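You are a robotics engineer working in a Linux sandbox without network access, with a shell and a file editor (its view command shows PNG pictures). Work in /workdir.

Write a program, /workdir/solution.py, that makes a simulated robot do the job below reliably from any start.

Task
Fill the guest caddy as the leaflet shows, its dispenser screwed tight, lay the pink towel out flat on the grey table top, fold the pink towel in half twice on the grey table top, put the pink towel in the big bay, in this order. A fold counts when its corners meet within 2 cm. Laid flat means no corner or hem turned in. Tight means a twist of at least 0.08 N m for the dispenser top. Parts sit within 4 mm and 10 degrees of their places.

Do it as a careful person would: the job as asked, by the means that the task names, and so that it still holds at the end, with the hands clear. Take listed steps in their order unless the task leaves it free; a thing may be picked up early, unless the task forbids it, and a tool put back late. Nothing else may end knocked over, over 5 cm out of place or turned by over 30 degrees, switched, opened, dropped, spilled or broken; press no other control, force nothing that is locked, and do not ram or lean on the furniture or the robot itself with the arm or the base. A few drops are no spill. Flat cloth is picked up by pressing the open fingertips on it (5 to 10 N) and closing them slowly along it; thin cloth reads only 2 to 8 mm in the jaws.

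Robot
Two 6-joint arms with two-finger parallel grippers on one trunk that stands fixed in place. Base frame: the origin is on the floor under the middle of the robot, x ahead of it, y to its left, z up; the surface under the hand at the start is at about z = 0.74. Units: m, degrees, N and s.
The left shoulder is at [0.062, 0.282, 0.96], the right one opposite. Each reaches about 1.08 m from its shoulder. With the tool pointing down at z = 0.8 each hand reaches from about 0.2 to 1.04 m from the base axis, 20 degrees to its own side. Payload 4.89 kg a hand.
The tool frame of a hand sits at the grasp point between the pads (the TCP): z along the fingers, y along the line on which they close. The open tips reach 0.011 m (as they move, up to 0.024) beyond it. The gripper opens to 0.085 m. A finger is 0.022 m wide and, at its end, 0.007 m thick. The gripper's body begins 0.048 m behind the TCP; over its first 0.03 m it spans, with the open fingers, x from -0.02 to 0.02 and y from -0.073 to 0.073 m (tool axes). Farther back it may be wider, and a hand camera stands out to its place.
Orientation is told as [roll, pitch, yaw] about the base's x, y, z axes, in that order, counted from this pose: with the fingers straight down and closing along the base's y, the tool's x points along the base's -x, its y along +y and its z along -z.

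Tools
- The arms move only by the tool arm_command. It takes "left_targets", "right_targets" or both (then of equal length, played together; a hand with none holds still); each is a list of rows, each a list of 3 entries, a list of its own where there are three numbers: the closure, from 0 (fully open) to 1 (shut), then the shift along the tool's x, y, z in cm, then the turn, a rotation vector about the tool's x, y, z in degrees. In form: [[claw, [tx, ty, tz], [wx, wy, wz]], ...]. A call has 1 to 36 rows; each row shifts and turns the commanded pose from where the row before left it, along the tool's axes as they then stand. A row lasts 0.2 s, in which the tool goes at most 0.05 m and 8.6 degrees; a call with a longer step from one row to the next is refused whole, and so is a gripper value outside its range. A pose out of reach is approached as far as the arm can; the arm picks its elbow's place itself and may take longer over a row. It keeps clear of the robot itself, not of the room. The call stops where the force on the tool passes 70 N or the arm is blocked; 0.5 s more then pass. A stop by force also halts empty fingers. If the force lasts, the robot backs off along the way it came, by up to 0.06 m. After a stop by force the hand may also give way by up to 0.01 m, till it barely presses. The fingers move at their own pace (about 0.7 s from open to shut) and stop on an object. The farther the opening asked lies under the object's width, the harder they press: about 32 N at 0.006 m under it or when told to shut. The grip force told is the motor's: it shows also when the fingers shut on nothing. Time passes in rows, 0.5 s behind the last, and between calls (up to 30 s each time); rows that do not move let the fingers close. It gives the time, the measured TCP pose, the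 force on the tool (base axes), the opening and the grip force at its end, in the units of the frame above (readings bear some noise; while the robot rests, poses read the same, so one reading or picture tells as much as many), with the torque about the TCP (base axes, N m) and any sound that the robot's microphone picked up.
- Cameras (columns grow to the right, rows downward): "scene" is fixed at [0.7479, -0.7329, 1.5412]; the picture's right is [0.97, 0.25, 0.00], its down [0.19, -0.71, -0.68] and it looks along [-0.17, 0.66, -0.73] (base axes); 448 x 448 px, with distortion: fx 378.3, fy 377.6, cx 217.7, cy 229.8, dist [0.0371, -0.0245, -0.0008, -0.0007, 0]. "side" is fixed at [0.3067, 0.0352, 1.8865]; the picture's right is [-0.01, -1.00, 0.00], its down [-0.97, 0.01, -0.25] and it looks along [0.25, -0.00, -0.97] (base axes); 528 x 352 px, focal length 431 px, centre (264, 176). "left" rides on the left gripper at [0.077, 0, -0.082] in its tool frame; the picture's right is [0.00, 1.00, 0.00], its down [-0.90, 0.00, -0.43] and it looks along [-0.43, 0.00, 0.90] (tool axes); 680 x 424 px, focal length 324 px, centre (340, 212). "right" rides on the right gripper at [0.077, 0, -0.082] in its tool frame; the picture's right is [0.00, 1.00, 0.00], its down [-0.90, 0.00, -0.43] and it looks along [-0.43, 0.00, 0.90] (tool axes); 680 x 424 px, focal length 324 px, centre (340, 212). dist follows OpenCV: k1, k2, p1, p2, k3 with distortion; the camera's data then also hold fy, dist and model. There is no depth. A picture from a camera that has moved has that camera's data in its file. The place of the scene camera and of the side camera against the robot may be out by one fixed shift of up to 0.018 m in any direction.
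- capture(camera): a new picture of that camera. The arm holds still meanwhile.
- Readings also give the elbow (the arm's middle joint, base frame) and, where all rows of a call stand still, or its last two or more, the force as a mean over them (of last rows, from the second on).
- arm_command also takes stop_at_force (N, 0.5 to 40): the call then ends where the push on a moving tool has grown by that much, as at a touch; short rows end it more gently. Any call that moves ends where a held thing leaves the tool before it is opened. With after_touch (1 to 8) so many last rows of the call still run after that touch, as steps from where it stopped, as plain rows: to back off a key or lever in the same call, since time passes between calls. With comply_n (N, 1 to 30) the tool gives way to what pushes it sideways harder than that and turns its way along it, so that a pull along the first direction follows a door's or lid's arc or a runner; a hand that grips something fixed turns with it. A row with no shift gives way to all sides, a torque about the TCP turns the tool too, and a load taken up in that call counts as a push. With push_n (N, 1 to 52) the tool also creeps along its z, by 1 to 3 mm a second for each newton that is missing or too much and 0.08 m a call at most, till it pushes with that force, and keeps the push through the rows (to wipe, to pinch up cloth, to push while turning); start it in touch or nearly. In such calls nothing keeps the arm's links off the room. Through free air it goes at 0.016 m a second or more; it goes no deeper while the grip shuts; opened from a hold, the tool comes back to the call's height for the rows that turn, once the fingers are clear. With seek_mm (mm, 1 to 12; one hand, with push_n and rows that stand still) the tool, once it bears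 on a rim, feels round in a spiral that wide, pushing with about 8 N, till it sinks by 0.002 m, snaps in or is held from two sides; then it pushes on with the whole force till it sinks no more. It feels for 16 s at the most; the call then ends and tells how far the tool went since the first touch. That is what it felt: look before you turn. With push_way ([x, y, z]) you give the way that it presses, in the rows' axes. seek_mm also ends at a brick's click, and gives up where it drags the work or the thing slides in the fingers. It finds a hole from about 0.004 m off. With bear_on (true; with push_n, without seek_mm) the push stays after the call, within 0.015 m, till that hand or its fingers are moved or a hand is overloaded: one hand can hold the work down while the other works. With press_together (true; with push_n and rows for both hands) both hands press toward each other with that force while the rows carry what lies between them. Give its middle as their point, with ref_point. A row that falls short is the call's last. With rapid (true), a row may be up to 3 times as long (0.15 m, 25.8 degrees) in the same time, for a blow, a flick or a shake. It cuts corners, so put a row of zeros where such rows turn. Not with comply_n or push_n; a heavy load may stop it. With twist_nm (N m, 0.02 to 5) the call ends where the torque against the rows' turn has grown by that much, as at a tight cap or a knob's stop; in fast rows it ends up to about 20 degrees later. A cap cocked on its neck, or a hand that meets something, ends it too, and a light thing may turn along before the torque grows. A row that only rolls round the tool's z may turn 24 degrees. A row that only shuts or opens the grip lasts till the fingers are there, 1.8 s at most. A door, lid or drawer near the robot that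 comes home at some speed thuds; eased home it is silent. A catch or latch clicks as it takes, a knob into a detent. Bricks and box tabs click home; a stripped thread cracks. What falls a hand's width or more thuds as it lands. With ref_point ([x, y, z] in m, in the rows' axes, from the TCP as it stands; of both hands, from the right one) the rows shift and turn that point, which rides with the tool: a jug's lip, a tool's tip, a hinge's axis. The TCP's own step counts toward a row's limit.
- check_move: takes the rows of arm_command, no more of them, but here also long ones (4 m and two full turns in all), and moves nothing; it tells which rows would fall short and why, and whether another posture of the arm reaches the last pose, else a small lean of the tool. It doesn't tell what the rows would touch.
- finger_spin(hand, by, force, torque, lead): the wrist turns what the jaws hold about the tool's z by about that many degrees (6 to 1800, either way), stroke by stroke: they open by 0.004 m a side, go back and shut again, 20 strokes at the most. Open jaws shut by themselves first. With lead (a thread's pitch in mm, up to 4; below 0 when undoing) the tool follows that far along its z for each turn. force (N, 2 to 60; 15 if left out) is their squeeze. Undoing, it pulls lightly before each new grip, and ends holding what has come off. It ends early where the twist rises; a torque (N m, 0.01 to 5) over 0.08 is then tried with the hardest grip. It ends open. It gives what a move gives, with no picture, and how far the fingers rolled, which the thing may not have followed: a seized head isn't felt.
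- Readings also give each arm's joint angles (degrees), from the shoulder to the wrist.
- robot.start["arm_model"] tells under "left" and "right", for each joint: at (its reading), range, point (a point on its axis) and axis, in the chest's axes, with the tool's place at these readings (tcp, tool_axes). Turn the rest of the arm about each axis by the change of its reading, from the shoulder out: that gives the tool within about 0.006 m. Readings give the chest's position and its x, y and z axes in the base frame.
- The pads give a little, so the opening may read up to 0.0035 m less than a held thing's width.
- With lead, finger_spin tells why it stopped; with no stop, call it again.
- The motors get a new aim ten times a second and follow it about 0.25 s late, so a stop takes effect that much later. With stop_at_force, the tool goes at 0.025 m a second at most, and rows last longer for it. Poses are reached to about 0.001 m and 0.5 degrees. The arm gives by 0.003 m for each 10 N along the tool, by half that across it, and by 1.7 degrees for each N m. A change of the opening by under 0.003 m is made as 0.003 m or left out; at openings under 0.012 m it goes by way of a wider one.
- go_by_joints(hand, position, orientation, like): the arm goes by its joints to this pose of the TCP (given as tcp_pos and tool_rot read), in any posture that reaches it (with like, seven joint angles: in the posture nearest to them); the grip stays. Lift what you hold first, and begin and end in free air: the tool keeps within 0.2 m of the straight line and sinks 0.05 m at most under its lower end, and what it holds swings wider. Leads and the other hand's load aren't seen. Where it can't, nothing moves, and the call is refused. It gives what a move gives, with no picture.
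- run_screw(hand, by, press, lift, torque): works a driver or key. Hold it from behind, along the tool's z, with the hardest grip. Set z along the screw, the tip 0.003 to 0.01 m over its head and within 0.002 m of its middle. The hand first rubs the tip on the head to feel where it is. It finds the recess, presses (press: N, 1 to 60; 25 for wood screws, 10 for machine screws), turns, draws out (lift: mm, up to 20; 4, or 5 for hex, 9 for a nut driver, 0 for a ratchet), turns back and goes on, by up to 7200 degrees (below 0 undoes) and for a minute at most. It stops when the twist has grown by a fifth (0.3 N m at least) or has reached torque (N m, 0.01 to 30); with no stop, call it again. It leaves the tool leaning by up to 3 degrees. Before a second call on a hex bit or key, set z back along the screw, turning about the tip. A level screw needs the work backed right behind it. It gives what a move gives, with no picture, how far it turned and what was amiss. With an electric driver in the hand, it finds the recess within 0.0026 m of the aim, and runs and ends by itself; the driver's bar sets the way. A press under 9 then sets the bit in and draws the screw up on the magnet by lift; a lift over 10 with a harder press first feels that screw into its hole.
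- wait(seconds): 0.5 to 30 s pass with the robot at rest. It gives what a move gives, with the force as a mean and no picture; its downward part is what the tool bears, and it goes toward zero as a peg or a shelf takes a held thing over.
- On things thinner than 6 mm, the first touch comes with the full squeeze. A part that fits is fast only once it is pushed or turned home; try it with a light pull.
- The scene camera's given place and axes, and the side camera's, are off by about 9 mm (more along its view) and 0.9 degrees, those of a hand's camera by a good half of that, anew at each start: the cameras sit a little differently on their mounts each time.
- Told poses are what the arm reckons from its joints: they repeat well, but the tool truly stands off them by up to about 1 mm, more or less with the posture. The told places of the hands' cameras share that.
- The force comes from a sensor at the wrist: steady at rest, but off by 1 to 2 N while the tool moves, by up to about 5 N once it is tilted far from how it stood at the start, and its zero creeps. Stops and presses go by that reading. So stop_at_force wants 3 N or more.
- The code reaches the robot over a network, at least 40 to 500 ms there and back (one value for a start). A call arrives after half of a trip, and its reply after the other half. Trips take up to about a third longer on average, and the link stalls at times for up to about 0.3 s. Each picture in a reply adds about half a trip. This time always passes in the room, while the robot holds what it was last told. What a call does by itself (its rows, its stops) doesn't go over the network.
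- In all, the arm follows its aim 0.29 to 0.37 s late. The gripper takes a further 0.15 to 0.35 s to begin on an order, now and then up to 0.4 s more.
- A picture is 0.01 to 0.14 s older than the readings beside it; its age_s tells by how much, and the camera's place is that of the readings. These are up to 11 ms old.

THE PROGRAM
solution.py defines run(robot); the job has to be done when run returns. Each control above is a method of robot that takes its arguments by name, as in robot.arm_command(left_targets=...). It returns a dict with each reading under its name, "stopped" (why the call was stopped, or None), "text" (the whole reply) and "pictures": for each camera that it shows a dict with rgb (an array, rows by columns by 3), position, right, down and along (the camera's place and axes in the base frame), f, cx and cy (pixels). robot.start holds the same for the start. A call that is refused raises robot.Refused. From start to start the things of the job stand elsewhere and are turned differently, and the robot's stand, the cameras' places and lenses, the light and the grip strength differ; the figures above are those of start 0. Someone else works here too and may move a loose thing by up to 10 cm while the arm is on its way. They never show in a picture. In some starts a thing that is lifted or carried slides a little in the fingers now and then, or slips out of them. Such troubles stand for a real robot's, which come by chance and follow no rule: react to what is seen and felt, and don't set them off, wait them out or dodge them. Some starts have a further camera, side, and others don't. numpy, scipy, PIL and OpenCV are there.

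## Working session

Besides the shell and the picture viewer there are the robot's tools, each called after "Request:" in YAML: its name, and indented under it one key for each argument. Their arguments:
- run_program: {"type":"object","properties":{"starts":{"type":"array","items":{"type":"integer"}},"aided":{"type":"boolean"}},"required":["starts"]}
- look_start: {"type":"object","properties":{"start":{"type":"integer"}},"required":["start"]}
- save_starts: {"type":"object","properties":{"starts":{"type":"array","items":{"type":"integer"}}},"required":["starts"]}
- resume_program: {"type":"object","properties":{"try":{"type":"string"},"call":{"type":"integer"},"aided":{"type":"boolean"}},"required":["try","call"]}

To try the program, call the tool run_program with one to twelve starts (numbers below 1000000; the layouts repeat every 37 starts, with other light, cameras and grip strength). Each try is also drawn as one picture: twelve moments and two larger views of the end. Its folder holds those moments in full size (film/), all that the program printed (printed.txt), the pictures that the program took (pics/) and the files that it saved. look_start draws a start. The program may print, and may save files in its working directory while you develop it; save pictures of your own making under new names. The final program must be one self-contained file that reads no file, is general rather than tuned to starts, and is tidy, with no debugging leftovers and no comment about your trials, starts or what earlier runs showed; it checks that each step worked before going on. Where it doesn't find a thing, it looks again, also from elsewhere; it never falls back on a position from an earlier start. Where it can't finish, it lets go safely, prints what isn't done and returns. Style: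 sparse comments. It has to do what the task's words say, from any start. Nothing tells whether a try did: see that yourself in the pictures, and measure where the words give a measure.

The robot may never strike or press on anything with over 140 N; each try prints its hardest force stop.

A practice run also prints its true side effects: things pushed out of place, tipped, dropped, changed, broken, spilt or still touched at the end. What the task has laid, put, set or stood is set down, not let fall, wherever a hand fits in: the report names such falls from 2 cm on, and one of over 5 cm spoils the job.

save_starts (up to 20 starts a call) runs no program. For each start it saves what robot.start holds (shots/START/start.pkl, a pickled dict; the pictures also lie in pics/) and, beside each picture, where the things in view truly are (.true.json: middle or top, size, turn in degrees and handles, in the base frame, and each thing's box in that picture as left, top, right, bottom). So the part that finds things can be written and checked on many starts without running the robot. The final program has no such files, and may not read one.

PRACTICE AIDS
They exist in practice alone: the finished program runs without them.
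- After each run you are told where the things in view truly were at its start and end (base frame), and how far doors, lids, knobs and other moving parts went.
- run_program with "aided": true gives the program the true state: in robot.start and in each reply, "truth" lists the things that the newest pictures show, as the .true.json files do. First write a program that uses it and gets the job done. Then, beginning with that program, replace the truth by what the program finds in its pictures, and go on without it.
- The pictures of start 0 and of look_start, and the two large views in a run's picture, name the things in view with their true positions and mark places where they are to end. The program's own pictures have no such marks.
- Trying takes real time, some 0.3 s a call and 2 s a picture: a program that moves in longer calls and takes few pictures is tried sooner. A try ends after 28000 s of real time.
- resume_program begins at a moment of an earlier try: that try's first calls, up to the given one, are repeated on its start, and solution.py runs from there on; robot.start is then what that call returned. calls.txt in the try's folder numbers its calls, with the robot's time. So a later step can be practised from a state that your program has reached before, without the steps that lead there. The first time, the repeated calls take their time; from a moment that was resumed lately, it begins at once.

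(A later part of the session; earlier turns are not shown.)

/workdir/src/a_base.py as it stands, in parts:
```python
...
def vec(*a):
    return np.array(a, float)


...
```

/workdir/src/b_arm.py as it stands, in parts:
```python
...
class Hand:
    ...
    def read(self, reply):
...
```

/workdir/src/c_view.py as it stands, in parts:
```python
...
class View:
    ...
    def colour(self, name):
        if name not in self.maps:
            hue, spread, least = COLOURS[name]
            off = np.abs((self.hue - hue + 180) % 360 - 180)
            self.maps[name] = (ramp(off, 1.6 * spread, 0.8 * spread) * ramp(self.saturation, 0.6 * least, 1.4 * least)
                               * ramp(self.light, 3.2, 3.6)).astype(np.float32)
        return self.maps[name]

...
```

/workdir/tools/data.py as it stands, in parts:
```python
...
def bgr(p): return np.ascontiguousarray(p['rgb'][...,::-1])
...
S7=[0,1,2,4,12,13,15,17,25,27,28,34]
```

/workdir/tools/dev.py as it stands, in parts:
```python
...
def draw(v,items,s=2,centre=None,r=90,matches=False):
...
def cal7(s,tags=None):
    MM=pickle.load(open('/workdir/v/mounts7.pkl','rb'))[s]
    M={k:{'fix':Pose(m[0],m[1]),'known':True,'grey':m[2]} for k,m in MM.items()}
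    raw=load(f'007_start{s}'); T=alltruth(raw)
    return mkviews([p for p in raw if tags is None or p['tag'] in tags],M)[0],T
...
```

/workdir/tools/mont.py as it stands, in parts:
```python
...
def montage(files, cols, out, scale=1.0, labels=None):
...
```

```bash
cd /workdir; cat src/a_base.py src/b_arm.py src/c_view.py src/d_models.py src/x_dbg.py
```

```text
import math

import cv2
import numpy as np
from scipy.spatial import ConvexHull
from scipy.spatial.transform import Rotation

DOWN = np.diag([-1.0, 1.0, -1.0])
UP = np.array([0.0, 0.0, 1.0])


def vec(*a):
    return np.array(a, float)


def unit(v):
    v = np.asarray(v, float)
    return v / (np.linalg.norm(v) + 1e-12)


def norm(v):
    return float(np.linalg.norm(v))


def rot(v):
    """Rotation matrix of a rotation vector in degrees."""
    return cv2.Rodrigues(np.radians(np.asarray(v, float)))[0]


def rotvec(R):
    return Rotation.from_matrix(R).as_rotvec(degrees=True)


def rz(a):
    return rot([0, 0, a])


def heading(a):
    return vec(math.cos(math.radians(a)), math.sin(math.radians(a)), 0)


def bearing(v):
    return math.degrees(math.atan2(v[1], v[0]))


def wrap(a, period=360.0):
    return (a + period / 2) % period - period / 2


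def at(p, z):
    return vec(p[0], p[1], z)


def tool(yaw=0.0, pitch=0.0, roll=0.0):
    """Tool axes: fingers down, then rolled, pitched and turned about the base axes."""
    return rz(yaw) @ rot([0, pitch, 0]) @ rot([roll, 0, 0]) @ DOWN


class Failed(Exception):
    """A step did not work."""


def tip_reach(gap):
    """How far the finger tips stand beyond the TCP at an opening."""
    return float(np.interp(gap, [0, 0.021, 0.0425, 0.059, 0.072, 0.0852], [0.0244, 0.0246, 0.0227, 0.0193, 0.016, 0.0114]))


def claw_for(gap):
    return float(np.clip(1 - gap / 0.0852, 0, 1))


class Hand:
    """Latest readings and the kinematics of one arm."""

    def __init__(self, side, start):
        self.side = side
        self.sign = 1 if side == 'left' else -1
        self.claw = 0.0
        model = start['arm_model'][side]
        chest, axes = vec(*start['chest position']), np.array(start['chest axes']).T
        used = [k for k, a in enumerate(model['axis']) if norm(a) > 0.5]
        self.used = used
        self.q0 = np.array(model['at'])[used]
        self.limits = np.array(model['range'])[used]
        self.points = np.array(model['point'])[used] @ axes.T + chest
        self.axes = np.array([unit(axes @ model['axis'][k]) for k in used])
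        self.read(start)
        self.p0, self.R0 = self.p, self.R

    def read(self, reply):
        s = self.side
        roll, pitch, yaw = reply[s + '_tool_rot']
        self.p, self.R = vec(*reply[s + '_tcp_pos']), tool(yaw, pitch, roll)
        self.force = vec(*reply.get(s + '_mean force', reply[s + '_ft_force']))
        self.torque = vec(*reply[s + '_torque'])
        self.gap = reply[s + '_finger_gap']
        self.q = np.array(reply[s + '_joint angles'])[self.used]

    def chain(self, q):
        R, t = np.eye(3), np.zeros(3)
        points, axes = [], []
        for a, c, dq in zip(self.axes, self.points, q - self.q0):
            points.append(R @ c + t)
            axes.append(R @ a)
            J = rot(a * dq)
            R, t = R @ J, R @ (c - J @ c) + t
        return R @ self.p0 + t, R @ self.R0, np.array(points), np.array(axes)

    def solve(self, p, R, q=None):
        """Joint angles for a pose, followed on from q; None where there are none."""
        q = (self.q if q is None else q).copy()
        for _ in range(40):
            pk, Rk, points, axes = self.chain(q)
            e = np.r_[p - pk, 0.3 * np.radians(rotvec(R @ Rk.T))]
            if norm(e) < 2e-4:
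                return q
            J = np.c_[np.cross(axes, pk - points), 0.3 * axes].T
            dq = np.degrees(J.T @ np.linalg.solve(J @ J.T + 1e-4 * np.eye(6), e))
            q += dq * min(1, 25 / (np.abs(dq).max() + 1e-9))
        return None


class Body:
    """Both arms: turns lists of way points (position, axes, claw) into rows."""

    def __init__(self, robot):
        self.robot = robot
        self.left, self.right = Hand('left', robot.start), Hand('right', robot.start)
        self.reply = robot.start

    def call(self, name, **args):
        self.reply = getattr(self.robot, name)(**args)
        self.left.read(self.reply)
        self.right.read(self.reply)
        return self.reply

    def rows(self, paths, step, turn):
        state = {h: (h.p, h.R, h.claw) for h in paths}
        rows = {h: [] for h in paths}
        for k in range(len(next(iter(paths.values())))):
            legs, n = {}, 1
            for h, path in paths.items():
                p, R, claw = state[h]
                goal = tuple(path[k]) + (None,) * (3 - len(path[k]))
                state[h] = tuple(old if new is None else new for old, new in zip(state[h], goal))
                legs[h] = (state[h][0] - p, R, rotvec(R.T @ state[h][1]))
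                n = max(n, math.ceil(norm(legs[h][0]) / step), math.ceil(norm(legs[h][2]) / turn))
            for h, (shift, R, spin) in legs.items():
                for _ in range(n):
                    rows[h].append([float(state[h][2]), (R.T @ shift * 100 / n).tolist(), (spin / n).tolist()])
                    R = R @ rot(spin / n)
        return rows

    def play(self, paths, step=0.048, turn=8.4, **options):
        """Run way points for one or both hands; returns why it stopped, or None."""
        rows = self.rows(paths, step, turn)
        for k in range(0, len(next(iter(rows.values()))), 36):
            part = {h.side + '_targets': r[k:k + 36] for h, r in rows.items()}
            reply = self.call('arm_command', **part, **options)
            for h, r in rows.items():
                h.claw = r[k:k + 36][-1][0]
            if reply['stopped']:
                return reply['stopped']
        return None

    def go(self, hand, *path, **options):
        return self.play({hand: path}, **options)


# Hue (degrees in log chroma against the table), its spread, and the least saturation.
COLOURS = {
    'green': (-147, 24, 0.075),
    'yellow': (-84, 11, 0.15),
    'board': (-56, 9, 0.2),
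    'wood': (-37, 14, 0.11),
    'pink': (-12, 9, 0.2),
    'metal': (-48, 24, 0.04),
    'blue': (150, 25, 0.2),
}


def ramp(x, low, high):
    return np.clip((x - low) / (high - low), 0, 1)


def sample(image, uv):
    """Bilinear values of an image at an array of pixel positions."""
    flat = uv.reshape(-1, 2).astype(np.float32)
    n = len(flat)
    flat = np.resize(flat, (n // 1024 + 1, 1024, 2))
    out = cv2.remap(image, flat, None, cv2.INTER_LINEAR, borderMode=cv2.BORDER_CONSTANT)
    return out.reshape((-1,) + image.shape[2:])[:n].reshape(uv.shape[:-1] + image.shape[2:])


class Pose:
    def __init__(self, p, R=None):
        self.p, self.R = np.array(p, float), np.eye(3) if R is None else R

    def __call__(self, *x):
        return np.asarray(x[0] if len(x) == 1 else x, float) @ self.R.T + self.p

    def __matmul__(self, other):
        return Pose(self(other.p), self.R @ other.R)

    def inverse(self):
        return Pose(-self.R.T @ self.p, self.R.T)

    @property
    def yaw(self):
        return bearing(self.R[:, 0])


class View:
    """One picture of a hand camera; mount is that camera's shared correction."""

    def __init__(self, picture, mount, hand, gap):
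        self.told = Pose(picture['position'], np.array([unit(picture[k]) for k in ('right', 'down', 'along')]).T)
        self.mount, self.hand, self.gap = mount, hand, gap
        self.f, self.centre = picture['f'], vec(picture['cx'] - 0.5, picture['cy'] - 0.5)
        logs = np.log(cv2.GaussianBlur(picture['rgb'].astype(np.float32), (0, 0), 0.7) + 8)
        self.size = logs.shape[1::-1]
        self.light = logs.mean(axis=2)
        chroma = np.dstack([logs[..., 0] - logs[..., 1], logs[..., 2] - logs[..., 1]])
        some = chroma[::3, ::3][(self.light[::3, ::3] > 4.2) & (self.light[::3, ::3] < 5.5)]
        counts = np.histogram2d(*some.T, bins=41, range=[[-0.205, 0.205]] * 2)[0]
        grey = np.unravel_index(cv2.GaussianBlur(counts, (0, 0), 1).argmax(), counts.shape)
        self.chroma = chroma - np.float32(mount.setdefault('grey', (vec(*grey) - 20) * 0.01))
        self.saturation, hue = cv2.cartToPolar(self.chroma[..., 0], self.chroma[..., 1], angleInDegrees=True)
        self.hue = hue
        self.maps = {}
        self.update()

    def update(self):
        self.pose = self.told @ self.mount['fix']
        self.eye = self.pose.p
        self.clear = np.zeros(self.size[::-1], np.float32)
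        self.clear[3:-3, 3:-3] = 1
        for piece in finger_outlines(self.gap):
            hull = cv2.convexHull(self.project(self.hand(piece)).astype(np.int32))
            cv2.fillConvexPoly(self.clear, hull, 0)
            cv2.polylines(self.clear, [hull], True, 0, 11 if self.mount['known'] else 45)

    def project(self, points, pose=None):
        pose = pose or self.pose
        q = (points - pose.p) @ pose.R
        return q[..., :2] * (self.f / np.maximum(q[..., 2:], 0.01)) + self.centre

    def ground(self, uv, z):
        """Where the rays of these pixels meet the level z."""
        uv = (np.asarray(uv, float) - self.centre) / self.f
        rays = np.concatenate([uv, np.ones_like(uv[..., :1])], axis=-1) @ self.pose.R.T
        return self.eye + rays * ((z - self.eye[2]) / np.minimum(rays[..., 2:], -0.05))

    def colour(self, name):
        if name not in self.maps:
            hue, spread, least = COLOURS[name]
            off = np.abs((self.hue - hue + 180) % 360 - 180)
            self.maps[name] = (ramp(off, 1.6 * spread, 0.8 * spread) * ramp(self.saturation, 0.6 * least, 1.4 * least)
                               * ramp(self.light, 3.2, 3.6)).astype(np.float32)
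        return self.maps[name]

    def features(self, name):
        """Brightness, chroma and the share of one colour, in one image."""
        if (name,) not in self.maps:
            self.maps[name,] = np.dstack([self.light, self.chroma, self.colour(name)])
        return self.maps[name,]


def finger_outlines(gap):
    """Convex outlines of what the gripper's own camera sees of it, in tool axes."""
    tip, y = tip_reach(gap), gap / 2
    pieces = []
    for s in (-1, 1):
        pad = [(y, tip), (y + 0.008, tip), (y + 0.014, tip - 0.02), (y, tip - 0.04), (y + 0.018, tip - 0.04)]
        link = [(y, tip - 0.038), (y + 0.022, tip - 0.038), (0.075, -0.055), (max(0, y - 0.025), -0.055)]
        pieces.append(np.array([(x, s * a, z) for x in (-0.011, 0.011) for a, z in pad]))
        pieces.append(np.array([(x, s * a, z) for x in (-0.016, 0.016) for a, z in link]))
    return pieces


def ring(radius, z=0.0, x=0.0, y=0.0, n=28):
    a = np.arange(n) * 2 * np.pi / n
    return np.c_[x + radius * np.cos(a), y + radius * np.sin(a), np.full(n, z)]


def frame(hx, hy, z=0.0, r=0.0, x=0.0, y=0.0):
    """A rectangle of half sizes hx, hy with corners of radius r, anticlockwise."""
    out = []
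    for k, (sx, sy) in enumerate(((1, 1), (-1, 1), (-1, -1), (1, -1))):
        for a in np.linspace(90 * k, 90 * k + 90, 4 if r else 1):
            out.append(vec(x + sx * (hx - r), y + sy * (hy - r), z) + r * heading(a))
    return np.array(out)


def resample(loop, spacing):
    """Evenly spaced points and tangents along a closed polyline."""
    closed = np.vstack([loop, loop[:1]])
    steps = np.diff(closed, axis=0)
    lengths = np.linalg.norm(steps, axis=1) + 1e-9
    ends = np.cumsum(lengths)
    n = max(6, int(ends[-1] / spacing))
    s = (np.arange(n) + 0.5) * ends[-1] / n
    k = np.searchsorted(ends, s)
    tangents = steps[k] / lengths[k, None]
    return closed[k + 1] - tangents * (ends[k] - s)[:, None], tangents


class Shape:
    """A thing as convex pieces, with rims (loop, step in brightness outward) on its top."""

    def __init__(self, colour, pieces, rims=(), spacing=0.003, trust=1.0):
        self.colour, self.spacing, self.trust = colour, spacing, trust
        self.pieces = [np.vstack(p) for p in pieces]
        self.points = np.vstack(self.pieces)
        self.planes = [np.unique(ConvexHull(p).equations.round(5), axis=0) for p in self.pieces]
        self.rims = [resample(loop, spacing) + (step,) for loop, step in rims]

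    def hides(self, points, eye):
        """Which points (own axes) lie behind the shape as seen from the eye."""
        hidden = np.zeros(len(points), bool)
        for planes in self.planes:
            start = points @ planes[:, :3].T + planes[:, 3] + 0.0006
            slope = (eye - points) @ planes[:, :3].T
            t = -start / np.where(np.abs(slope) < 1e-9, 1e-9, slope)
            enter = np.where(slope < 0, t, 0).max(axis=1)
            hidden |= np.maximum(enter, 0) < np.minimum(np.where(slope >= 0, t, 1).min(axis=1), 1)
        return hidden

    def edges(self, view, pose):
        """Visible edge points (own axes), their outward normals in the picture, and their kind."""
        eye = pose.inverse()(view.eye)
        found = []
        for piece in self.pieces:
            order = cv2.convexHull(view.project(pose(piece)).astype(np.float32), returnPoints=False)[:, 0]
            points, tangents = resample(piece[order], self.spacing)
            found.append((points, tangents, np.full(len(points), 2)))
        for points, tangents, step in self.rims:
            if eye[2] - points[0, 2] > 0.25 * norm(eye - points[0]):
                found.append((points, -tangents, np.full(len(points), step)))
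        points, tangents, kinds = (np.concatenate(x) for x in zip(*found))
        uv = view.project(pose(points))
        along = view.project(pose(points + tangents * 0.001)) - uv
        normals = along[:, ::-1] * [1, -1] / (np.linalg.norm(along, axis=1, keepdims=True) + 1e-9)
        keep = (sample(view.clear, uv) > 0.9) & ~self.hides(points, eye)
        return points[keep], uv[keep], normals[keep], kinds[keep]


def match_edges(shape, pose, view, reach, others=()):
    """For each visible edge point of the model, the best edge in the picture within reach pixels."""
    points, uv, normals, kinds = shape.edges(view, pose)
    for other, place in others:
        back = place.inverse()
        keep = ~other.hides(back(pose(points)), back(view.eye))
        points, uv, normals, kinds = points[keep], uv[keep], normals[keep], kinds[keep]
    if len(points) < 4:
        return None
    t = np.arange(-2 * math.ceil(reach) - 2, 2 * math.ceil(reach) + 3) * 0.5
    line = uv[:, None] + normals[:, None] * t[:, None]
    side = normals[:, None, ::-1] * [1.2, -1.2]
    image = view.features(shape.colour)
    profile = (sample(image, line + side) + sample(image, line - side)) / 2
    step, t = profile[:, 4:] - profile[:, :-4], t[2:-2]
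    polarity = np.where(np.abs(kinds) == 1, kinds, 0)[:, None]
    light = np.where(polarity != 0, np.maximum(step[..., 0] * polarity, 0), np.abs(step[..., 0]))
    outline = (kinds == 2)[:, None]
    strength = (np.where(outline, 0.5, 1) * light + 1.5 * np.hypot(step[..., 1], step[..., 2])
                - np.where(outline, 0.3, 0) * step[..., 3]).clip(0)
    if reach > 8:
        strength = (-0.5 * step[..., 3] * outline).clip(0)
    strength *= sample(view.clear, line[:, 2:-2]) > 0.9
    best = (np.sqrt(strength) * np.exp(-0.5 * (t / (1.2 * reach)) ** 2)).argmax(axis=1).clip(1, len(t) - 2)
    rows = np.arange(len(best))
    for _ in range(2):
        best = (best + np.array([strength[rows, best + d] for d in (-1, 0, 1)]).argmax(axis=0) - 1).clip(1, len(t) - 2)
    a, b, c = (strength[rows, best + d] for d in (-1, 0, 1))
    offset = t[best] + 0.5 * (0.5 * (a - c) / np.minimum(a - 2 * b + c, -1e-6)).clip(-1, 1)
    weight = b ** 2 / (b ** 2 + 0.12 ** 2) * np.where(kinds == 2, shape.trust, 1)
    return points, uv + normals * offset[:, None], normals, weight, offset


def fit(shape, pose, views, reaches=(8, 5, 3, 2), loose=(0.02, 0.02, 0.01, 8, 8, 20), mount=None, others=()):
    """Move a model until its edges lie on those of the pictures.

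    loose gives the expected error of the pose (m, degrees); with mount, that camera's correction is fitted too.
    """
    scale = np.array(tuple(loose) + ((0.005,) * 3 + (0.6,) * 3 if mount else ()))
    middle = pose(shape.points.mean(axis=0))
    first = mount['fix'] if mount else None

    def unpack(x):
        x = x * scale
        turn = rot(x[3:6])
        moved = Pose(middle + turn @ (pose.p - middle) + x[:3], turn @ pose.R)
        return moved, first @ Pose(x[6:9], rot(x[9:])) if mount else None

    def residuals(x, matches):
        moved, fix = unpack(x)
        return np.concatenate([((v.project(moved(m[0]), v.told @ fix if v.mount is mount else None) - m[1]) * m[2]).sum(1)
                               for v, m in matches])

    x = np.zeros(len(scale))
    for reach in reaches:
        matches = [(v, match_edges(shape, unpack(x)[0], v, reach, others)) for v in views]
        matches = [(v, m) for v, m in matches if m]
        if not matches:
            break
        weight = np.concatenate([m[3] for _, m in matches])
        r = residuals(x, matches)
        J = np.array([residuals(x + 0.01 * e, matches) - r for e in np.eye(len(x))]).T / 0.01
        dx = np.zeros(len(x))
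        for _ in range(5):
            w = 0.25 * weight / (1 + ((r + J @ dx) / (0.3 * reach)) ** 2) ** 2 / max(1, reach / 3) ** 2
            dx = -np.linalg.solve(J.T @ (J * w[:, None]) + np.eye(len(x)), J.T @ (w * r) + x)
        x = x + dx
        if mount:
            mount['fix'] = unpack(x)[1]
            for v in views:
                v.update()
    return unpack(x)[0]


def support(shape, pose, views, others=()):
    """The share of the model's visible edges that the pictures bear out."""
    matches = [m for m in (match_edges(shape, pose, v, 2, others) for v in views) if m]
    if not matches:
        return 0.0
    weight, offset = (np.concatenate([m[k] for m in matches]) for k in (3, 4))
    return float((weight * np.exp(-0.5 * (offset / 1.0) ** 2)).sum() / (len(weight) + 15))


# Models stand on z = 0 with their long side along x. The pump's z = 0 is its collar's lower edge, x its spout.
WELL_Y, DECK, FLOOR = 0.0967, 0.016, 0.006
WELL_X = {'bottle': 0.0944, 'jar': 0.0141, 'holder': -0.0769}
BAY = (0.122, 0.088, -0.044)


def block(hx, hy, low, high, r=0.0, bevel=0.0, y=0.0):
    levels = [(low, bevel), (low + 0.3 * bevel, 0.3 * bevel), (low + bevel, 0),
              (high - bevel, 0), (high - 0.3 * bevel, 0.3 * bevel), (high, bevel)]
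    return [frame(hx - d, hy - d, z, r and max(r - d, 0.0005), y=y) for z, d in (levels if bevel else levels[::5])]


def rod(radius, low, high, x=0.0, y=0.0, n=28):
    return [ring(radius, z, x, y, n) for z in (low, high)]


CADDY = Shape('wood', [block(0.13, 0.0958, 0, 0.0293, y=-0.0442), block(0.13, 0.046, 0, 0.0153, y=0.094)],
              [(frame(0.1235, 0.0893, 0.0293, y=-0.0442), 0),
               (frame(0.0265, 0.0265, 0.0153, x=WELL_X['bottle'], y=WELL_Y), 0),
               (ring(0.0285, 0.0153, WELL_X['jar'], WELL_Y), 0),
               (frame(0.0435, 0.0295, 0.0153, x=WELL_X['holder'], y=WELL_Y), 0)], 0.008)

import time, pickle, os
T0=time.time()
_LOG=open('log.txt','w')
def log(*a):
    print('%4.0f'%(time.time()-T0),*[np.round(x,4) if isinstance(x,(np.ndarray,float)) else x for x in a],file=_LOG,flush=True)
def truth_of(r):
    return {t['name']:t for t in r.get('truth',[])}
def show(B,tag,*hs):
    for h in hs or (B.left,B.right):
        log(tag,h.side,'t',B.reply['time_s'],h.p,B.reply[h.side+'_tool_rot'],'F',h.force,'gap',h.gap,(B.reply['stopped'] or '')[:200])
_N=[0]
def snap(B,cam,tag):
    r=B.robot.capture(camera=cam); p=dict(r['pictures'][cam])
    p['png']=cv2.imencode('.png',p.pop('rgb'))[1]; p['tag']=tag; p['cam']=cam; p['truth']=truth_of(r)
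    if cam in('left','right'):
        h=getattr(B,cam); p['tool']=(h.p,h.R,h.gap)
    with open('views.pkl','ab') as f: pickle.dump(p,f)
    return r
def towel(B,cam='scene',tag='towel'):
    t=truth_of(snap(B,cam,tag)).get('pink towel')
    if t is None: return towel(B,'side')
    c=np.array(t['own_corners']); log('  towel',tag,t['own_corners'],t['lies_open'],t['top_z'],'sides',np.round([norm(c[i]-c[i-1]) for i in range(4)],3)); return c
```

```bash
cd /workdir; cat tools/dev.py tools/data.py tools/t_parts.py tools/t_dims.py tools/mont.py tools/tr.py; cat src/e2.py src/e1.py
```

```text
import sys; sys.path.insert(0,'/workdir/tools')
from data import *; from mont import montage
import glob as _g
for _f in sorted(_g.glob('/workdir/src/[a-d]_*.py')): exec(compile(open(_f).read(),_f,'exec'))
def mkviews(V,mounts=None):
    mounts=mounts or {s:{'fix':Pose([0,0,0]),'known':False} for s in('left','right')}
    out=[]
    for p in V:
        if 'tool' not in p: continue
        v=View(p,mounts[p['cam']],Pose(p['tool'][0],p['tool'][1]),p['tool'][2]); v.raw=p; v.tag=p['tag']; v.cam=p['cam']; out.append(v)
    return out,mounts
def draw(v,items,s=2,centre=None,r=90,matches=False):
    im=bgr(v.raw).copy(); im[v.clear==0]=im[v.clear==0]//2+np.uint8([60,0,0])
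    im=cv2.resize(im,None,fx=s,fy=s,interpolation=cv2.INTER_CUBIC)
    for sh,po in items:
        P,uv,n,k=sh.edges(v,po)
        for u,kk in zip(uv,k): cv2.circle(im,tuple(((u+0.5)*s*8-4).astype(int)),8,(0,0,255) if kk==2 else (255,0,0),-1,cv2.LINE_AA,3)
    if centre is not None:
        u=(v.project(centre)+.5)*s; im=cv2.getRectSubPix(im,(2*r*s,2*r*s),(float(u[0]),float(u[1])))
    return im
def fitdims(make,d0,cases,reaches=(3,2,2),free=None):
    """cases: list of (pose, views); make(d)->Shape; estimates dims with poses fixed"""
    d=np.array(d0,float)
    for reach in reaches:
        sh=make(d); Js=[];rs=[];ws=[]
        alts=[make(d+0.0002*e) for e in np.eye(len(d))]
        for po,views in cases:
            for v in views:
                m=match_edges(sh,po,v,reach)
                if not m: continue
                P,uv,n,k=sh.edges(v,po); J=[]
                for a in alts:
                    P2,uv2,n2,k2=a.edges(v,po)
                    if len(P2)==0: J.append(np.zeros(len(P))); continue
                    D=np.linalg.norm(P[:,None]-P2[None],axis=2)+(k[:,None]!=k2[None])*1+(n@n2.T<0.95)*1; j=D.argmin(1)
                    J.append(np.clip(((uv2[j]-uv)*(n+n2[j])/2).sum(1)*(D.min(1)<sh.spacing),-1,1))
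                Js.append(np.array(J).T); rs.append(m[4]); ws.append(m[3])
        J=np.vstack(Js); r=np.concatenate(rs); w0=np.concatenate(ws); dx=np.zeros(len(d))
        for _ in range(6):
            w=w0/(1+((r-J@dx)/(0.4*reach))**2)**2
            dx=np.linalg.solve(J.T@(J*w[:,None])+0.05*np.eye(len(d)),J.T@(w*r))
        d=d+dx*0.0002
    return d
def cal7(s,tags=None):
    MM=pickle.load(open('/workdir/v/mounts7.pkl','rb'))[s]
    M={k:{'fix':Pose(m[0],m[1]),'known':True,'grey':m[2]} for k,m in MM.items()}
    raw=load(f'007_start{s}'); T=alltruth(raw)
    return mkviews([p for p in raw if tags is None or p['tag'] in tags],M)[0],T
NAMES={'bottle':'square dispenser bottle','jar':'round guest jar','lid':'wooden jar lid','holder':'oblong soap holder','soap':'yellow guest soap','pump':'dispenser top','board':'guest set board'}
import pickle, cv2, numpy as np, glob
def load(run):
    out=[]
    with open(f'/workdir/runs/{run}/views.pkl','rb') as f:
        while True:
            try: p=pickle.load(f)
            except EOFError: break
            p['rgb']=cv2.imdecode(p.pop('png'),1); out.append(p)
    return out
def bgr(p): return np.ascontiguousarray(p['rgb'][...,::-1])
def alltruth(V):
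    T={}
    for v in V: T.update(v['truth'])
    return T
S7=[0,1,2,4,12,13,15,17,25,27,28,34]
exec(open('/workdir/tools/dev.py').read())
def calib(s):
    V,M=mkviews(load(f'007_start{s}')); T=alltruth([v.raw for v in V])
    po=Pose(at(T['guest caddy']['centre'],0.74))
    vs=[v for v in V if v.tag in('cal','over') and v.cam=='left']
    po2=fit(CADDY,po,vs,(20,12,6,4,3,2,2),(0.01,0.01,1e-5,1e-3,1e-3,3),M['left']); M['left']['known']=True
    vr=[v for v in V if v.tag in('cal',) and v.cam=='right']
    fit(CADDY,po2,vr,(20,12,6,4,3,2,2),(0.0007,0.0007,1e-5,1e-3,1e-3,0.2),M['right']); M['right']['known']=True
    for v in V: v.update()
    info=(s,((po2.p-po.p)*1000).round(2),round(po2.yaw,2),round(support(CADDY,po2,vs),2),round(support(CADDY,po2,vr),2))
    return V,M,T,info
if __name__=='__main__':
    MM={}
    for s in S7:
        V,M,T,info=calib(s); print(*info); MM[s]={k:(m['fix'].p,m['fix'].R,m['grey']) for k,m in M.items()}
    pickle.dump(MM,open('/workdir/v/mounts7.pkl','wb'))
exec(open('/workdir/tools/dev.py').read())
MK={
'bottle':(lambda d:Shape('green',[block(d[0],d[0],0,d[1],d[2],d[3]),rod(d[4],d[1]-0.002,d[5])],[(ring(d[7],d[5]),-1),(ring(d[6],d[5]),1)],trust=0.7),[0.025,0.077,0.005,0.004,0.0125,0.091,0.009,0.012],0.0455),
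'jar':(lambda d:Shape('green',[rod(d[0],0,d[1])],[(ring(d[0],d[1]),-1),(ring(d[2],d[1]),1)],trust=0.7),[0.027,0.06,0.024],0.03),
'lid':(lambda d:Shape('wood',[rod(d[0],d[1],d[2]),rod(d[3],d[2]-0.001,d[4])],[(ring(d[5],d[2]),-1),(ring(d[6],d[4]),-1)]),[0.027,0.005,0.012,0.0075,0.029,0.026,0.0065],0.0145),
'holder':(lambda d:Shape('green',[block(d[0],d[1],0,d[2],d[3])],[(frame(d[0]-d[4],d[1]-d[4],d[2],d[5]),1)]),[0.042,0.028,0.022,0.008,0.003,0.005],0.011),
'soap':(lambda d:Shape('yellow',[block(d[0],d[1],0,d[2],d[3],d[4])]),[0.0355,0.0215,0.03,0.005,0.004],0.015),
'board':(lambda d:Shape('board',[block(d[0],d[1],0,d[2]),rod(d[3],d[2]-0.001,d[4],d[5],d[6])],[(ring(d[7],d[4],d[5],d[6]),1)],0.004),[0.16,0.085,0.009,0.012,0.085,0.115,0.045,0.0055],0.0425)}
D={s:cal7(s,['sur','obl']+list(NAMES.values())) for s in (0,1,2,4,15,17,25,28)}
ims=[]
for n,(make,d,h) in MK.items():
    for it in range(2):
        sh=make(d); cases=[]; out=[]
        for s,(V,T) in D.items():
            t=T.get(NAMES[n])
            if t is None or t['tilt']>0: continue
            po=Pose(vec(*t['centre'])-[0,0,h],rz(t['yaw']+90))
            vs=[v for v in V if norm(v.eye-po.p)<0.42 and sample(v.clear,v.project(po.p[None]))[0]>0.5]
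            if n=='board': vs=vs[:6]
            p2=fit(sh,po,vs,(4,3,2),(0.002,0.002,1e-5,1e-3,1e-3,1)); cases.append((p2,vs)); out.append((s,((p2.p-po.p)[:2]*1000).round(1).tolist(),round(support(sh,p2,vs),2)))
        d=fitdims(make,d,cases[:5],(5,3,2) if it==0 else (2,))
    print(n,(d*1000).round(1),out)
    sh=make(d); po,vs=cases[0]
    for v in (min(vs,key=lambda v:norm(v.eye-po.p)),min(vs,key=lambda v:unit(v.eye-po.p)[2])): ims.append(draw(v,[(sh,po)],3,po(0,0,h) if n!='board' else po(0.115,0.045,0.04),60))
montage(ims,4,'v/a.png')
import sys, cv2, numpy as np
def montage(files, cols, out, scale=1.0, labels=None):
    ims=[cv2.imread(f) if isinstance(f,str) else f for f in files]
    ims=[cv2.resize(i,None,fx=scale,fy=scale,interpolation=cv2.INTER_AREA if scale<1 else cv2.INTER_CUBIC) for i in ims]
    h=max(i.shape[0] for i in ims); w=max(i.shape[1] for i in ims)
    rows=(len(ims)+cols-1)//cols
    M=np.zeros((rows*h,cols*w,3),np.uint8)
    for k,i in enumerate(ims):
        r,c=divmod(k,cols); M[r*h:r*h+i.shape[0],c*w:c*w+i.shape[1]]=i
        if labels: cv2.putText(M,str(labels[k]),(c*w+3,r*h+16),0,0.55,(0,0,255),2)
    cv2.imwrite(out,M)
if __name__=='__main__':
    out,cols,scale=sys.argv[1],int(sys.argv[2]),float(sys.argv[3])
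    fs=sys.argv[4:]
    montage(fs,cols,out,scale,[f.replace('/pics','').replace('.png','')[-18:] for f in fs])
import json,glob,pickle
def truth(s):
    T={}
    for f in glob.glob(f'/workdir/shots/{s}/pics/*.true.json'):
        for t in json.load(open(f))['things']: T[t['name']]=t
    return T

def aim(target,R,dist):
    return np.array(target)-R@vec(-0.43,0,0.903)*dist-R@vec(0.077,0,-0.082)
def run(robot):
    B=Body(robot); L,R=B.left,B.right
    T=truth_of(robot.start); tx,ty,_=T['grey table top']['top']
    def both(l,r,tl,tr):
        P={}
        if l: P[L]=[l]
        if r: P[R]=[r]
        s=B.play(P)
        if s: show(B,'STOP')
        for cam,t,g in (('left',tl,l),('right',tr,r)):
            if g and t: T.update(truth_of(snap(B,cam,t)))
    both((vec(0.50,0.25,1.14),tool(0,15)),(vec(0.50,-0.35,1.14),tool(0,15)),'over','over')
    both((vec(0.68,0.15,1.14),tool(0,10)),(vec(0.66,-0.35,1.14),tool(0,10)),'over','over')
    c=vec(tx-0.2,ty+0.28,0.755); b=vec(tx-0.2,ty-0.35,0.76)
    cal=[(0,20,0.34),(80,10,0.34),(-80,10,0.34),(0,-5,0.32)]
    sur=[((0.1,0.1),0,20),((0.1,-0.1),0,20),((-0.07,-0.1),0,20),((-0.07,0.1),0,20)]
    for (y,p,d),(o,y2,p2) in zip(cal,sur):
        Rl,Rr=tool(y,p),tool(y2,p2)
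        both((aim(c+heading(y)*0.04,Rl,d),Rl),(aim(b+vec(o[0]+0.04,o[1],0),Rr,0.33),Rr),'cal','sur')
    both((vec(0.42,ty+0.42,1.1),tool(0)),None,None,None)
    for y,p in ((70,-5),(-70,-5)):
        Rr=tool(y,p); both(None,(aim(b+heading(y)*0.03,Rr,0.38),Rr),None,'obl')
    for n in ('square dispenser bottle','dispenser top','oblong soap holder','yellow guest soap','wooden jar lid'):
        p=vec(*T[n]['centre'])
        for y in (-35,35):
            both(None,(at(p+heading(y)*0.02,0.93),tool(y)),None,n)
    B.go(R,(vec(tx-0.2,ty-0.2,1.05),tool(30,10)))
    for y,p in ((0,20),(70,0)):
        Rr=tool(y,p); both(None,(aim(c+vec(0.03,-0.12 if y==0 else 0,0),Rr,0.36),Rr),None,'cal')
    if abs(robot.start['right_tcp_pos'][0]-0.6272)<1e-4:
        B.play({L:[(vec(0.5,0.2,0.95),tool(0))],R:[(vec(0.5,-0.4,0.95),tool(0))]})
        def probe(tag,pl,Rl,pr,Rr,pl2,pr2):
            rows=B.rows({L:[(pl,Rl)],R:[(pr,Rr)]},0.3,60); n=len(rows[L])
            L.p,L.R,R.p,R.R,keep=pl,Rl,pr,Rr,(L.p,L.R,R.p,R.R)
            r2=B.rows({L:[(pl2,Rl)],R:[(pr2,Rr)]},0.0051,60)
            L.p,L.R,R.p,R.R=keep
            try:
                r=robot.check_move(left_targets=(rows[L]+r2[L])[:36],right_targets=(rows[R]+r2[R])[:36]); log(tag,'n',n,{k:v for k,v in r.items() if k not in('truth','pictures','text')} if tag=='y0' else '',r['text'][:600])
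            except Exception as e: log(tag,e)
        m=vec(0.5,-0.15,0.85)
        for tag,d,Rl,Rr in (('y0',(0,1,0),tool(0),tool(0)),('y90',(0,1,0),tool(-90),tool(90)),('y45',(0,1,0),tool(-45),tool(45)),('yroll',(0,1,0),tool(0,0,-20),tool(0,0,20)),('x0',(1,0,0),tool(0),tool(0)),('x0b',(-1,0,0),tool(0),tool(0)),('xroll',(1,0,0),tool(0,0,-25),tool(0,0,25))):
            d=vec(*d); probe(tag,m+d*0.15,Rl,m-d*0.15,Rr,m,m)

TZ=0.74
def pinch(B,h,tip,inward,gap=0.042,depth=0.02):
    g=tip+inward*depth
    yaw=wrap(bearing(inward)+90,180)
    R=tool(yaw); c=claw_for(gap)
    B.go(h,(at(g,max(0.86,h.p[2]-0.1)),R,c),(at(g,TZ+tip_reach(gap)+0.008),))
    B.go(h,*([(None,None,c)]*3+[(None,None,k) for k in np.linspace(c,1,8)[1:]]+[(None,None,1)]*2),push_n=7); show(B,'pinch',h)
def run(robot):
    B=Body(robot); L,R=B.left,B.right
    T=truth_of(robot.start); tx,ty,_=T['grey table top']['top']
    xc,yc=tx-0.2,ty-0.0625
    c=np.array(T['pink towel']['own_corners']); m=vec(*T['pink towel']['centre'])
    k=np.argmax([norm((p-m)[:2])-(p[2]-0.74)*3 for p in c]); print('first',k,c)
    pinch(B,L,at(c[k],TZ),unit(at(m-c[k],0)))
    B.play({L:[(at(L.p,0.9),),(vec(xc,yc-0.1,1.28),tool(0))],R:[(vec(xc,yc-0.4,1.1),),(vec(xc,yc-0.45,1.1),)]},step=0.04); show(B,'up',L)
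    B.go(L,(vec(xc,yc-0.1,1.255),),(vec(xc,yc+0.16,1.02),),(vec(xc,yc+0.22,1.02),),step=0.035); show(B,'laid',L)
    B.go(R,(vec(xc,yc-0.12,1.0),tool(0,15)))
    c=towel(B,'right'); o=(k+2)%4
    pinch(B,R,at(c[o],TZ),unit(at(L.p-c[o],0)))
    B.play({L:[(vec(xc+0.05,yc+0.23,1.06),tool(0))],R:[(vec(xc+0.05,yc-0.2,1.06),tool(0))]},step=0.035); show(B,'diag')
    c=towel(B)
    for w in (0.44,0.46,0.47):
        B.play({L:[(vec(xc+0.05,yc+w/2,1.06),),(None,),(None,)],R:[(vec(xc+0.05,yc-w/2,1.06),),(None,),(None,)]}); show(B,'stretch')
        if abs(L.force[1]-R.force[1])>5: break
    c=towel(B)
    pl,pr=L.p,R.p
    B.play({h:[(vec(xc+0.08,p[1],1.0),),(vec(xc-0.08,p[1],0.84),),(vec(xc-0.12,p[1],0.83),)] for h,p in ((L,pl),(R,pr))},step=0.03); show(B,'laid')
    B.go(R,(vec(xc-0.12,yc-0.17,0.78),),(None,None,0.4),(vec(xc-0.05,yc-0.1,1.0),tool(0,15)))
    c=towel(B,'right')
    a,b=(k+1)%4,(k+3)%4
    n=a if c[a][1]>c[b][1] else b
    # short edge neighbour with the right hand
    B.go(L,(vec(xc-0.13,yc+0.2,0.83),))
    pinch(B,R,at(c[n],TZ),vec(-1,0,0))
    w=0.22
    B.play({L:[(vec(xc+0.05,yc+0.2,0.95),tool(0)),(vec(xc+0.12,yc+w/2,1.22),)],R:[(vec(xc+0.05,yc-0.01,0.95),tool(0)),(vec(xc+0.12,yc-w/2,1.22),)]},step=0.035); show(B,'edge')
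    for w in (0.23,0.24,0.25,0.26,0.27):
        B.play({L:[(vec(xc+0.12,yc+w/2,1.22),),(None,),(None,)],R:[(vec(xc+0.12,yc-w/2,1.22),),(None,),(None,)]}); show(B,'stretch')
        if abs(L.force[1]-R.force[1])>4: break
    c=towel(B)
    pl,pr=L.p,R.p
    B.play({h:[(vec(xc+0.18,p[1],1.19),),(vec(xc-0.17,p[1],0.80),),(vec(xc-0.19,p[1],0.768),)] for h,p in ((L,pl),(R,pr))},step=0.03); show(B,'laid')
    c=towel(B)
    B.play({h:[(None,None,0.5),(at(h.p,0.85),),(vec(xc,yc+h.sign*0.2,1.1),tool(0,15))] for h in (L,R)})
    towel(B,'left'); towel(B,'right')
```

View /workdir/start0/pics/000_scene.png

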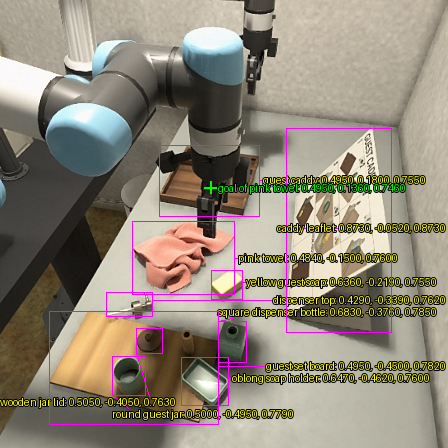

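View /workdir/start0/pics/000_side.png

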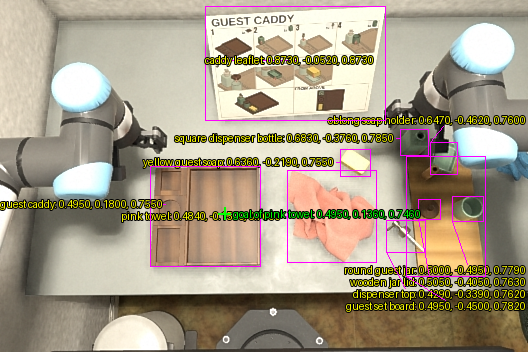

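```bash
cd /workdir; cat > tools/t_p.py <<'E'
exec(open('/workdir/tools/dev.py').read())
ims=[]
for s in S7:
    V,T=cal7(s,['dispenser top'])
    t=T['dispenser top']; 
    if s in(0,12): print(s,t)
    for v in V[:1] if s not in (0,1,2,12) else V:
        ims.append(draw(v,[],2,vec(*t['centre']),85))
montage(ims,4,'v/a.png')
E
python tools/t_p.py
```

```text
0 {'name': 'dispenser top', 'centre': [0.429, -0.339, 0.762], 'size': [0.032, 0.048, 0.105], 'yaw': -3.0, 'tilt': 103, 'foot_top_z': [0.731, 0.794]}
12 {'name': 'dispenser top', 'centre': [0.522, -0.337, 0.774], 'size': [0.032, 0.048, 0.105], 'yaw': 132.0, 'tilt': 122, 'foot_top_z': [0.729, 0.819]}
```

View /workdir/v/a.png

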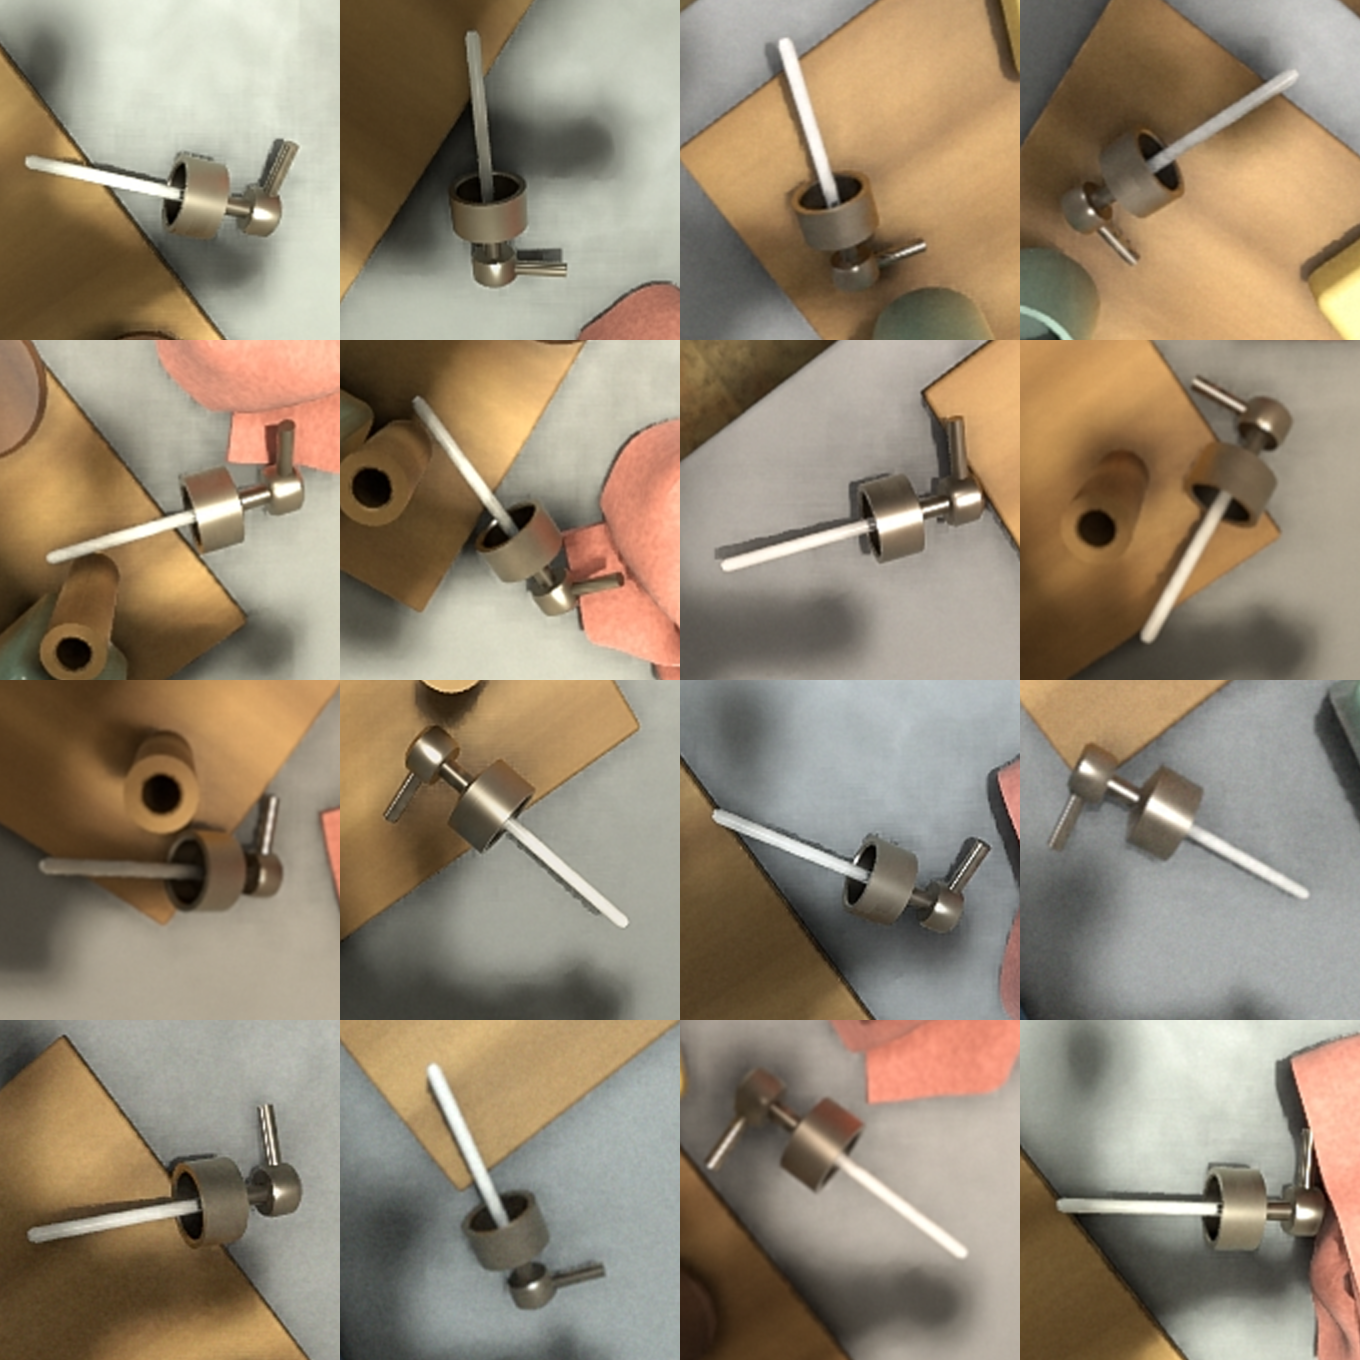

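```bash
cd /workdir; cat > tools/t_p.py <<'E'
exec(open('/workdir/tools/dev.py').read())
ims=[]
for s in (1,12,27,34):
    V,T=cal7(s,['over','sur'])
    R=[v for v in V if v.cam=='right']
    ims+= [bgr(R[0].raw),bgr(R[2].raw)]
montage(ims,2,'v/a.png')
E
python tools/t_p.py
```

```text
(no output)
```

View /workdir/v/a.png

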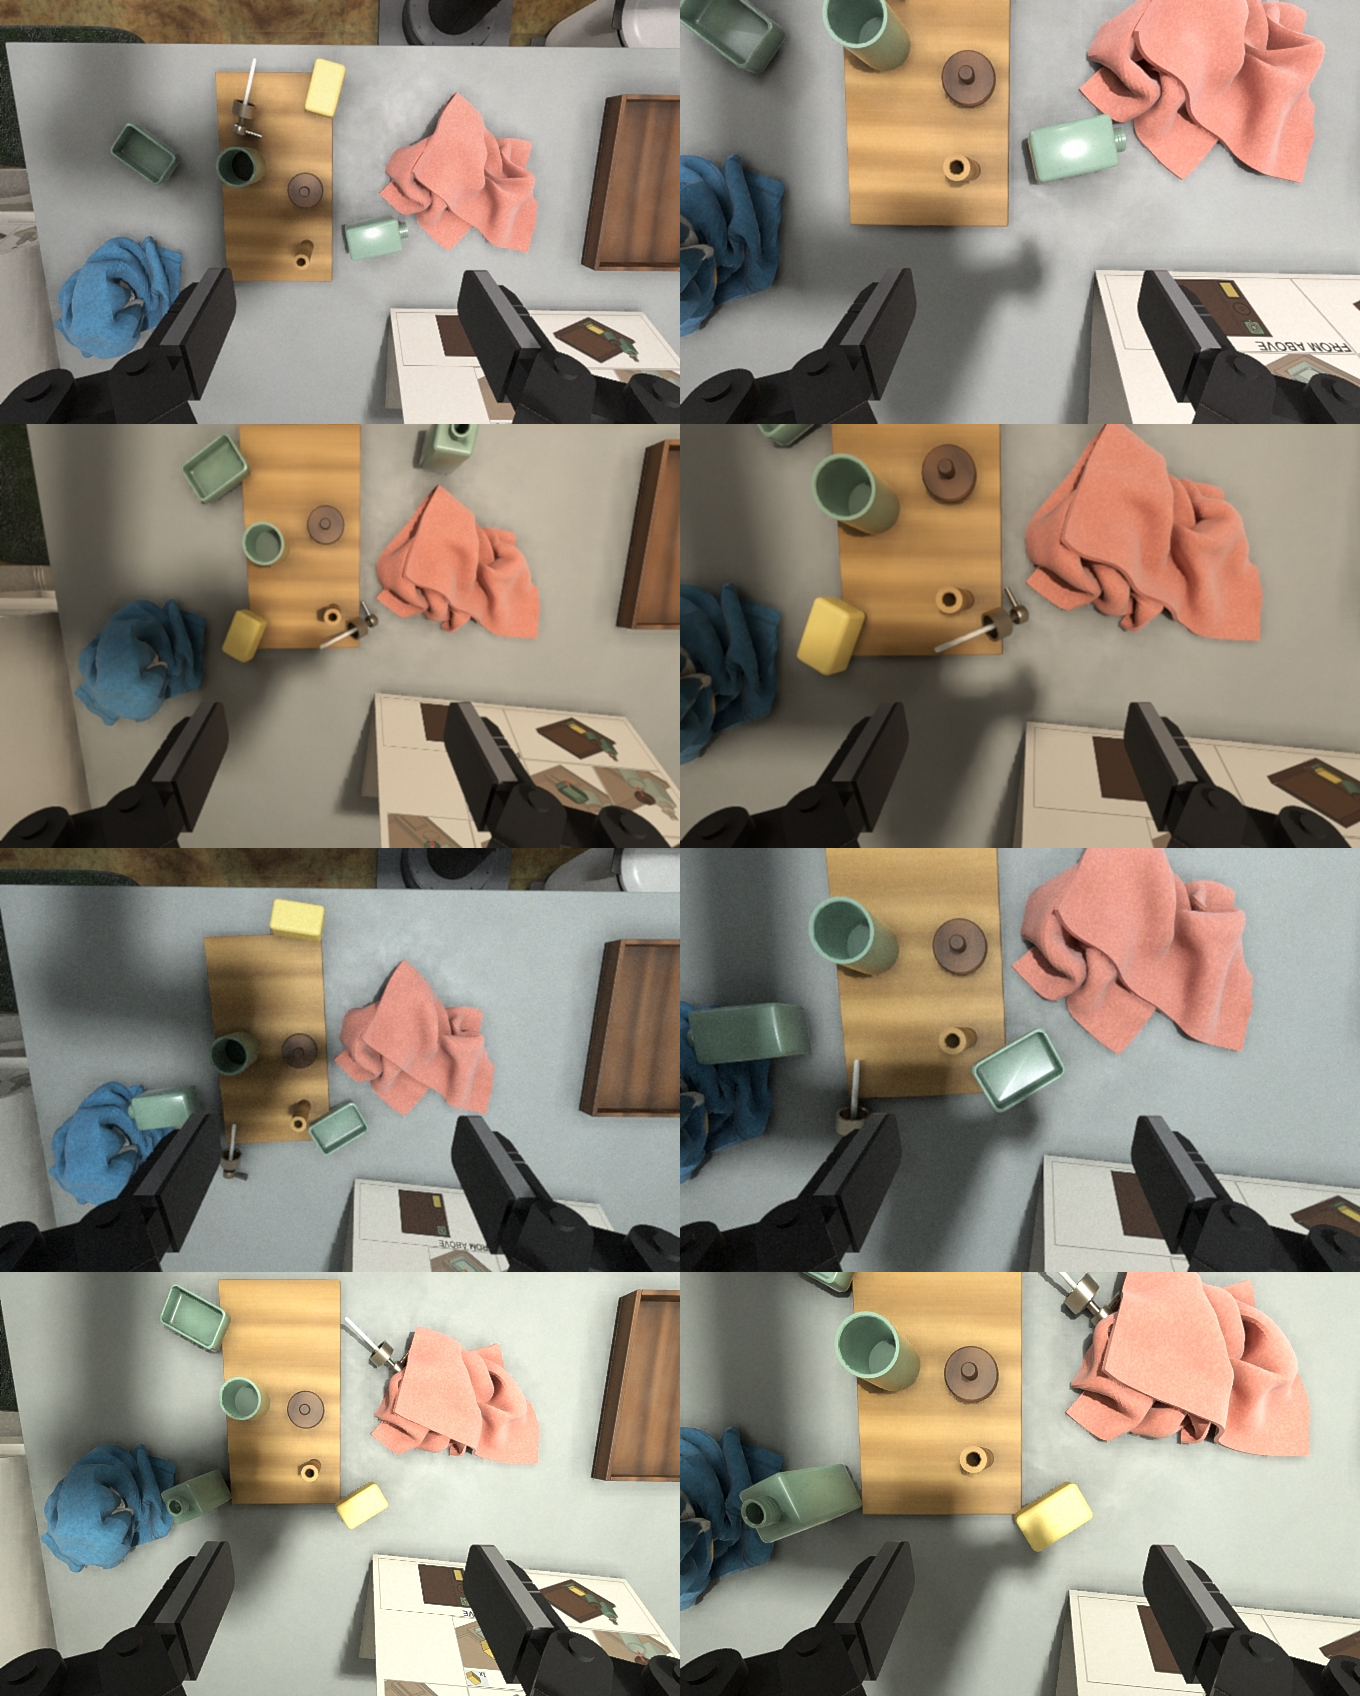

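```bash
cd /workdir; cat > tools/t_p.py <<'E'
exec(open('/workdir/tools/dev.py').read())
ims=[]
for s in S7:
    V,T=cal7(s,['over','sur'])
    R=[v for v in V if v.cam=='right']
    v=R[0]
    th=cv2.morphologyEx(v.light-1.0*v.saturation,cv2.MORPH_TOPHAT,np.ones((9,9),np.uint8))
    im=np.dstack([v.colour('metal'),v.colour('green')+v.colour('yellow')*0.5,v.colour('wood')])
    ims+= [(np.clip(im,0,1)*255).astype(np.uint8)[:340,60:510]]
montage(ims,3,'v/a.png')
E
python tools/t_p.py
```

```text
(no output)
```

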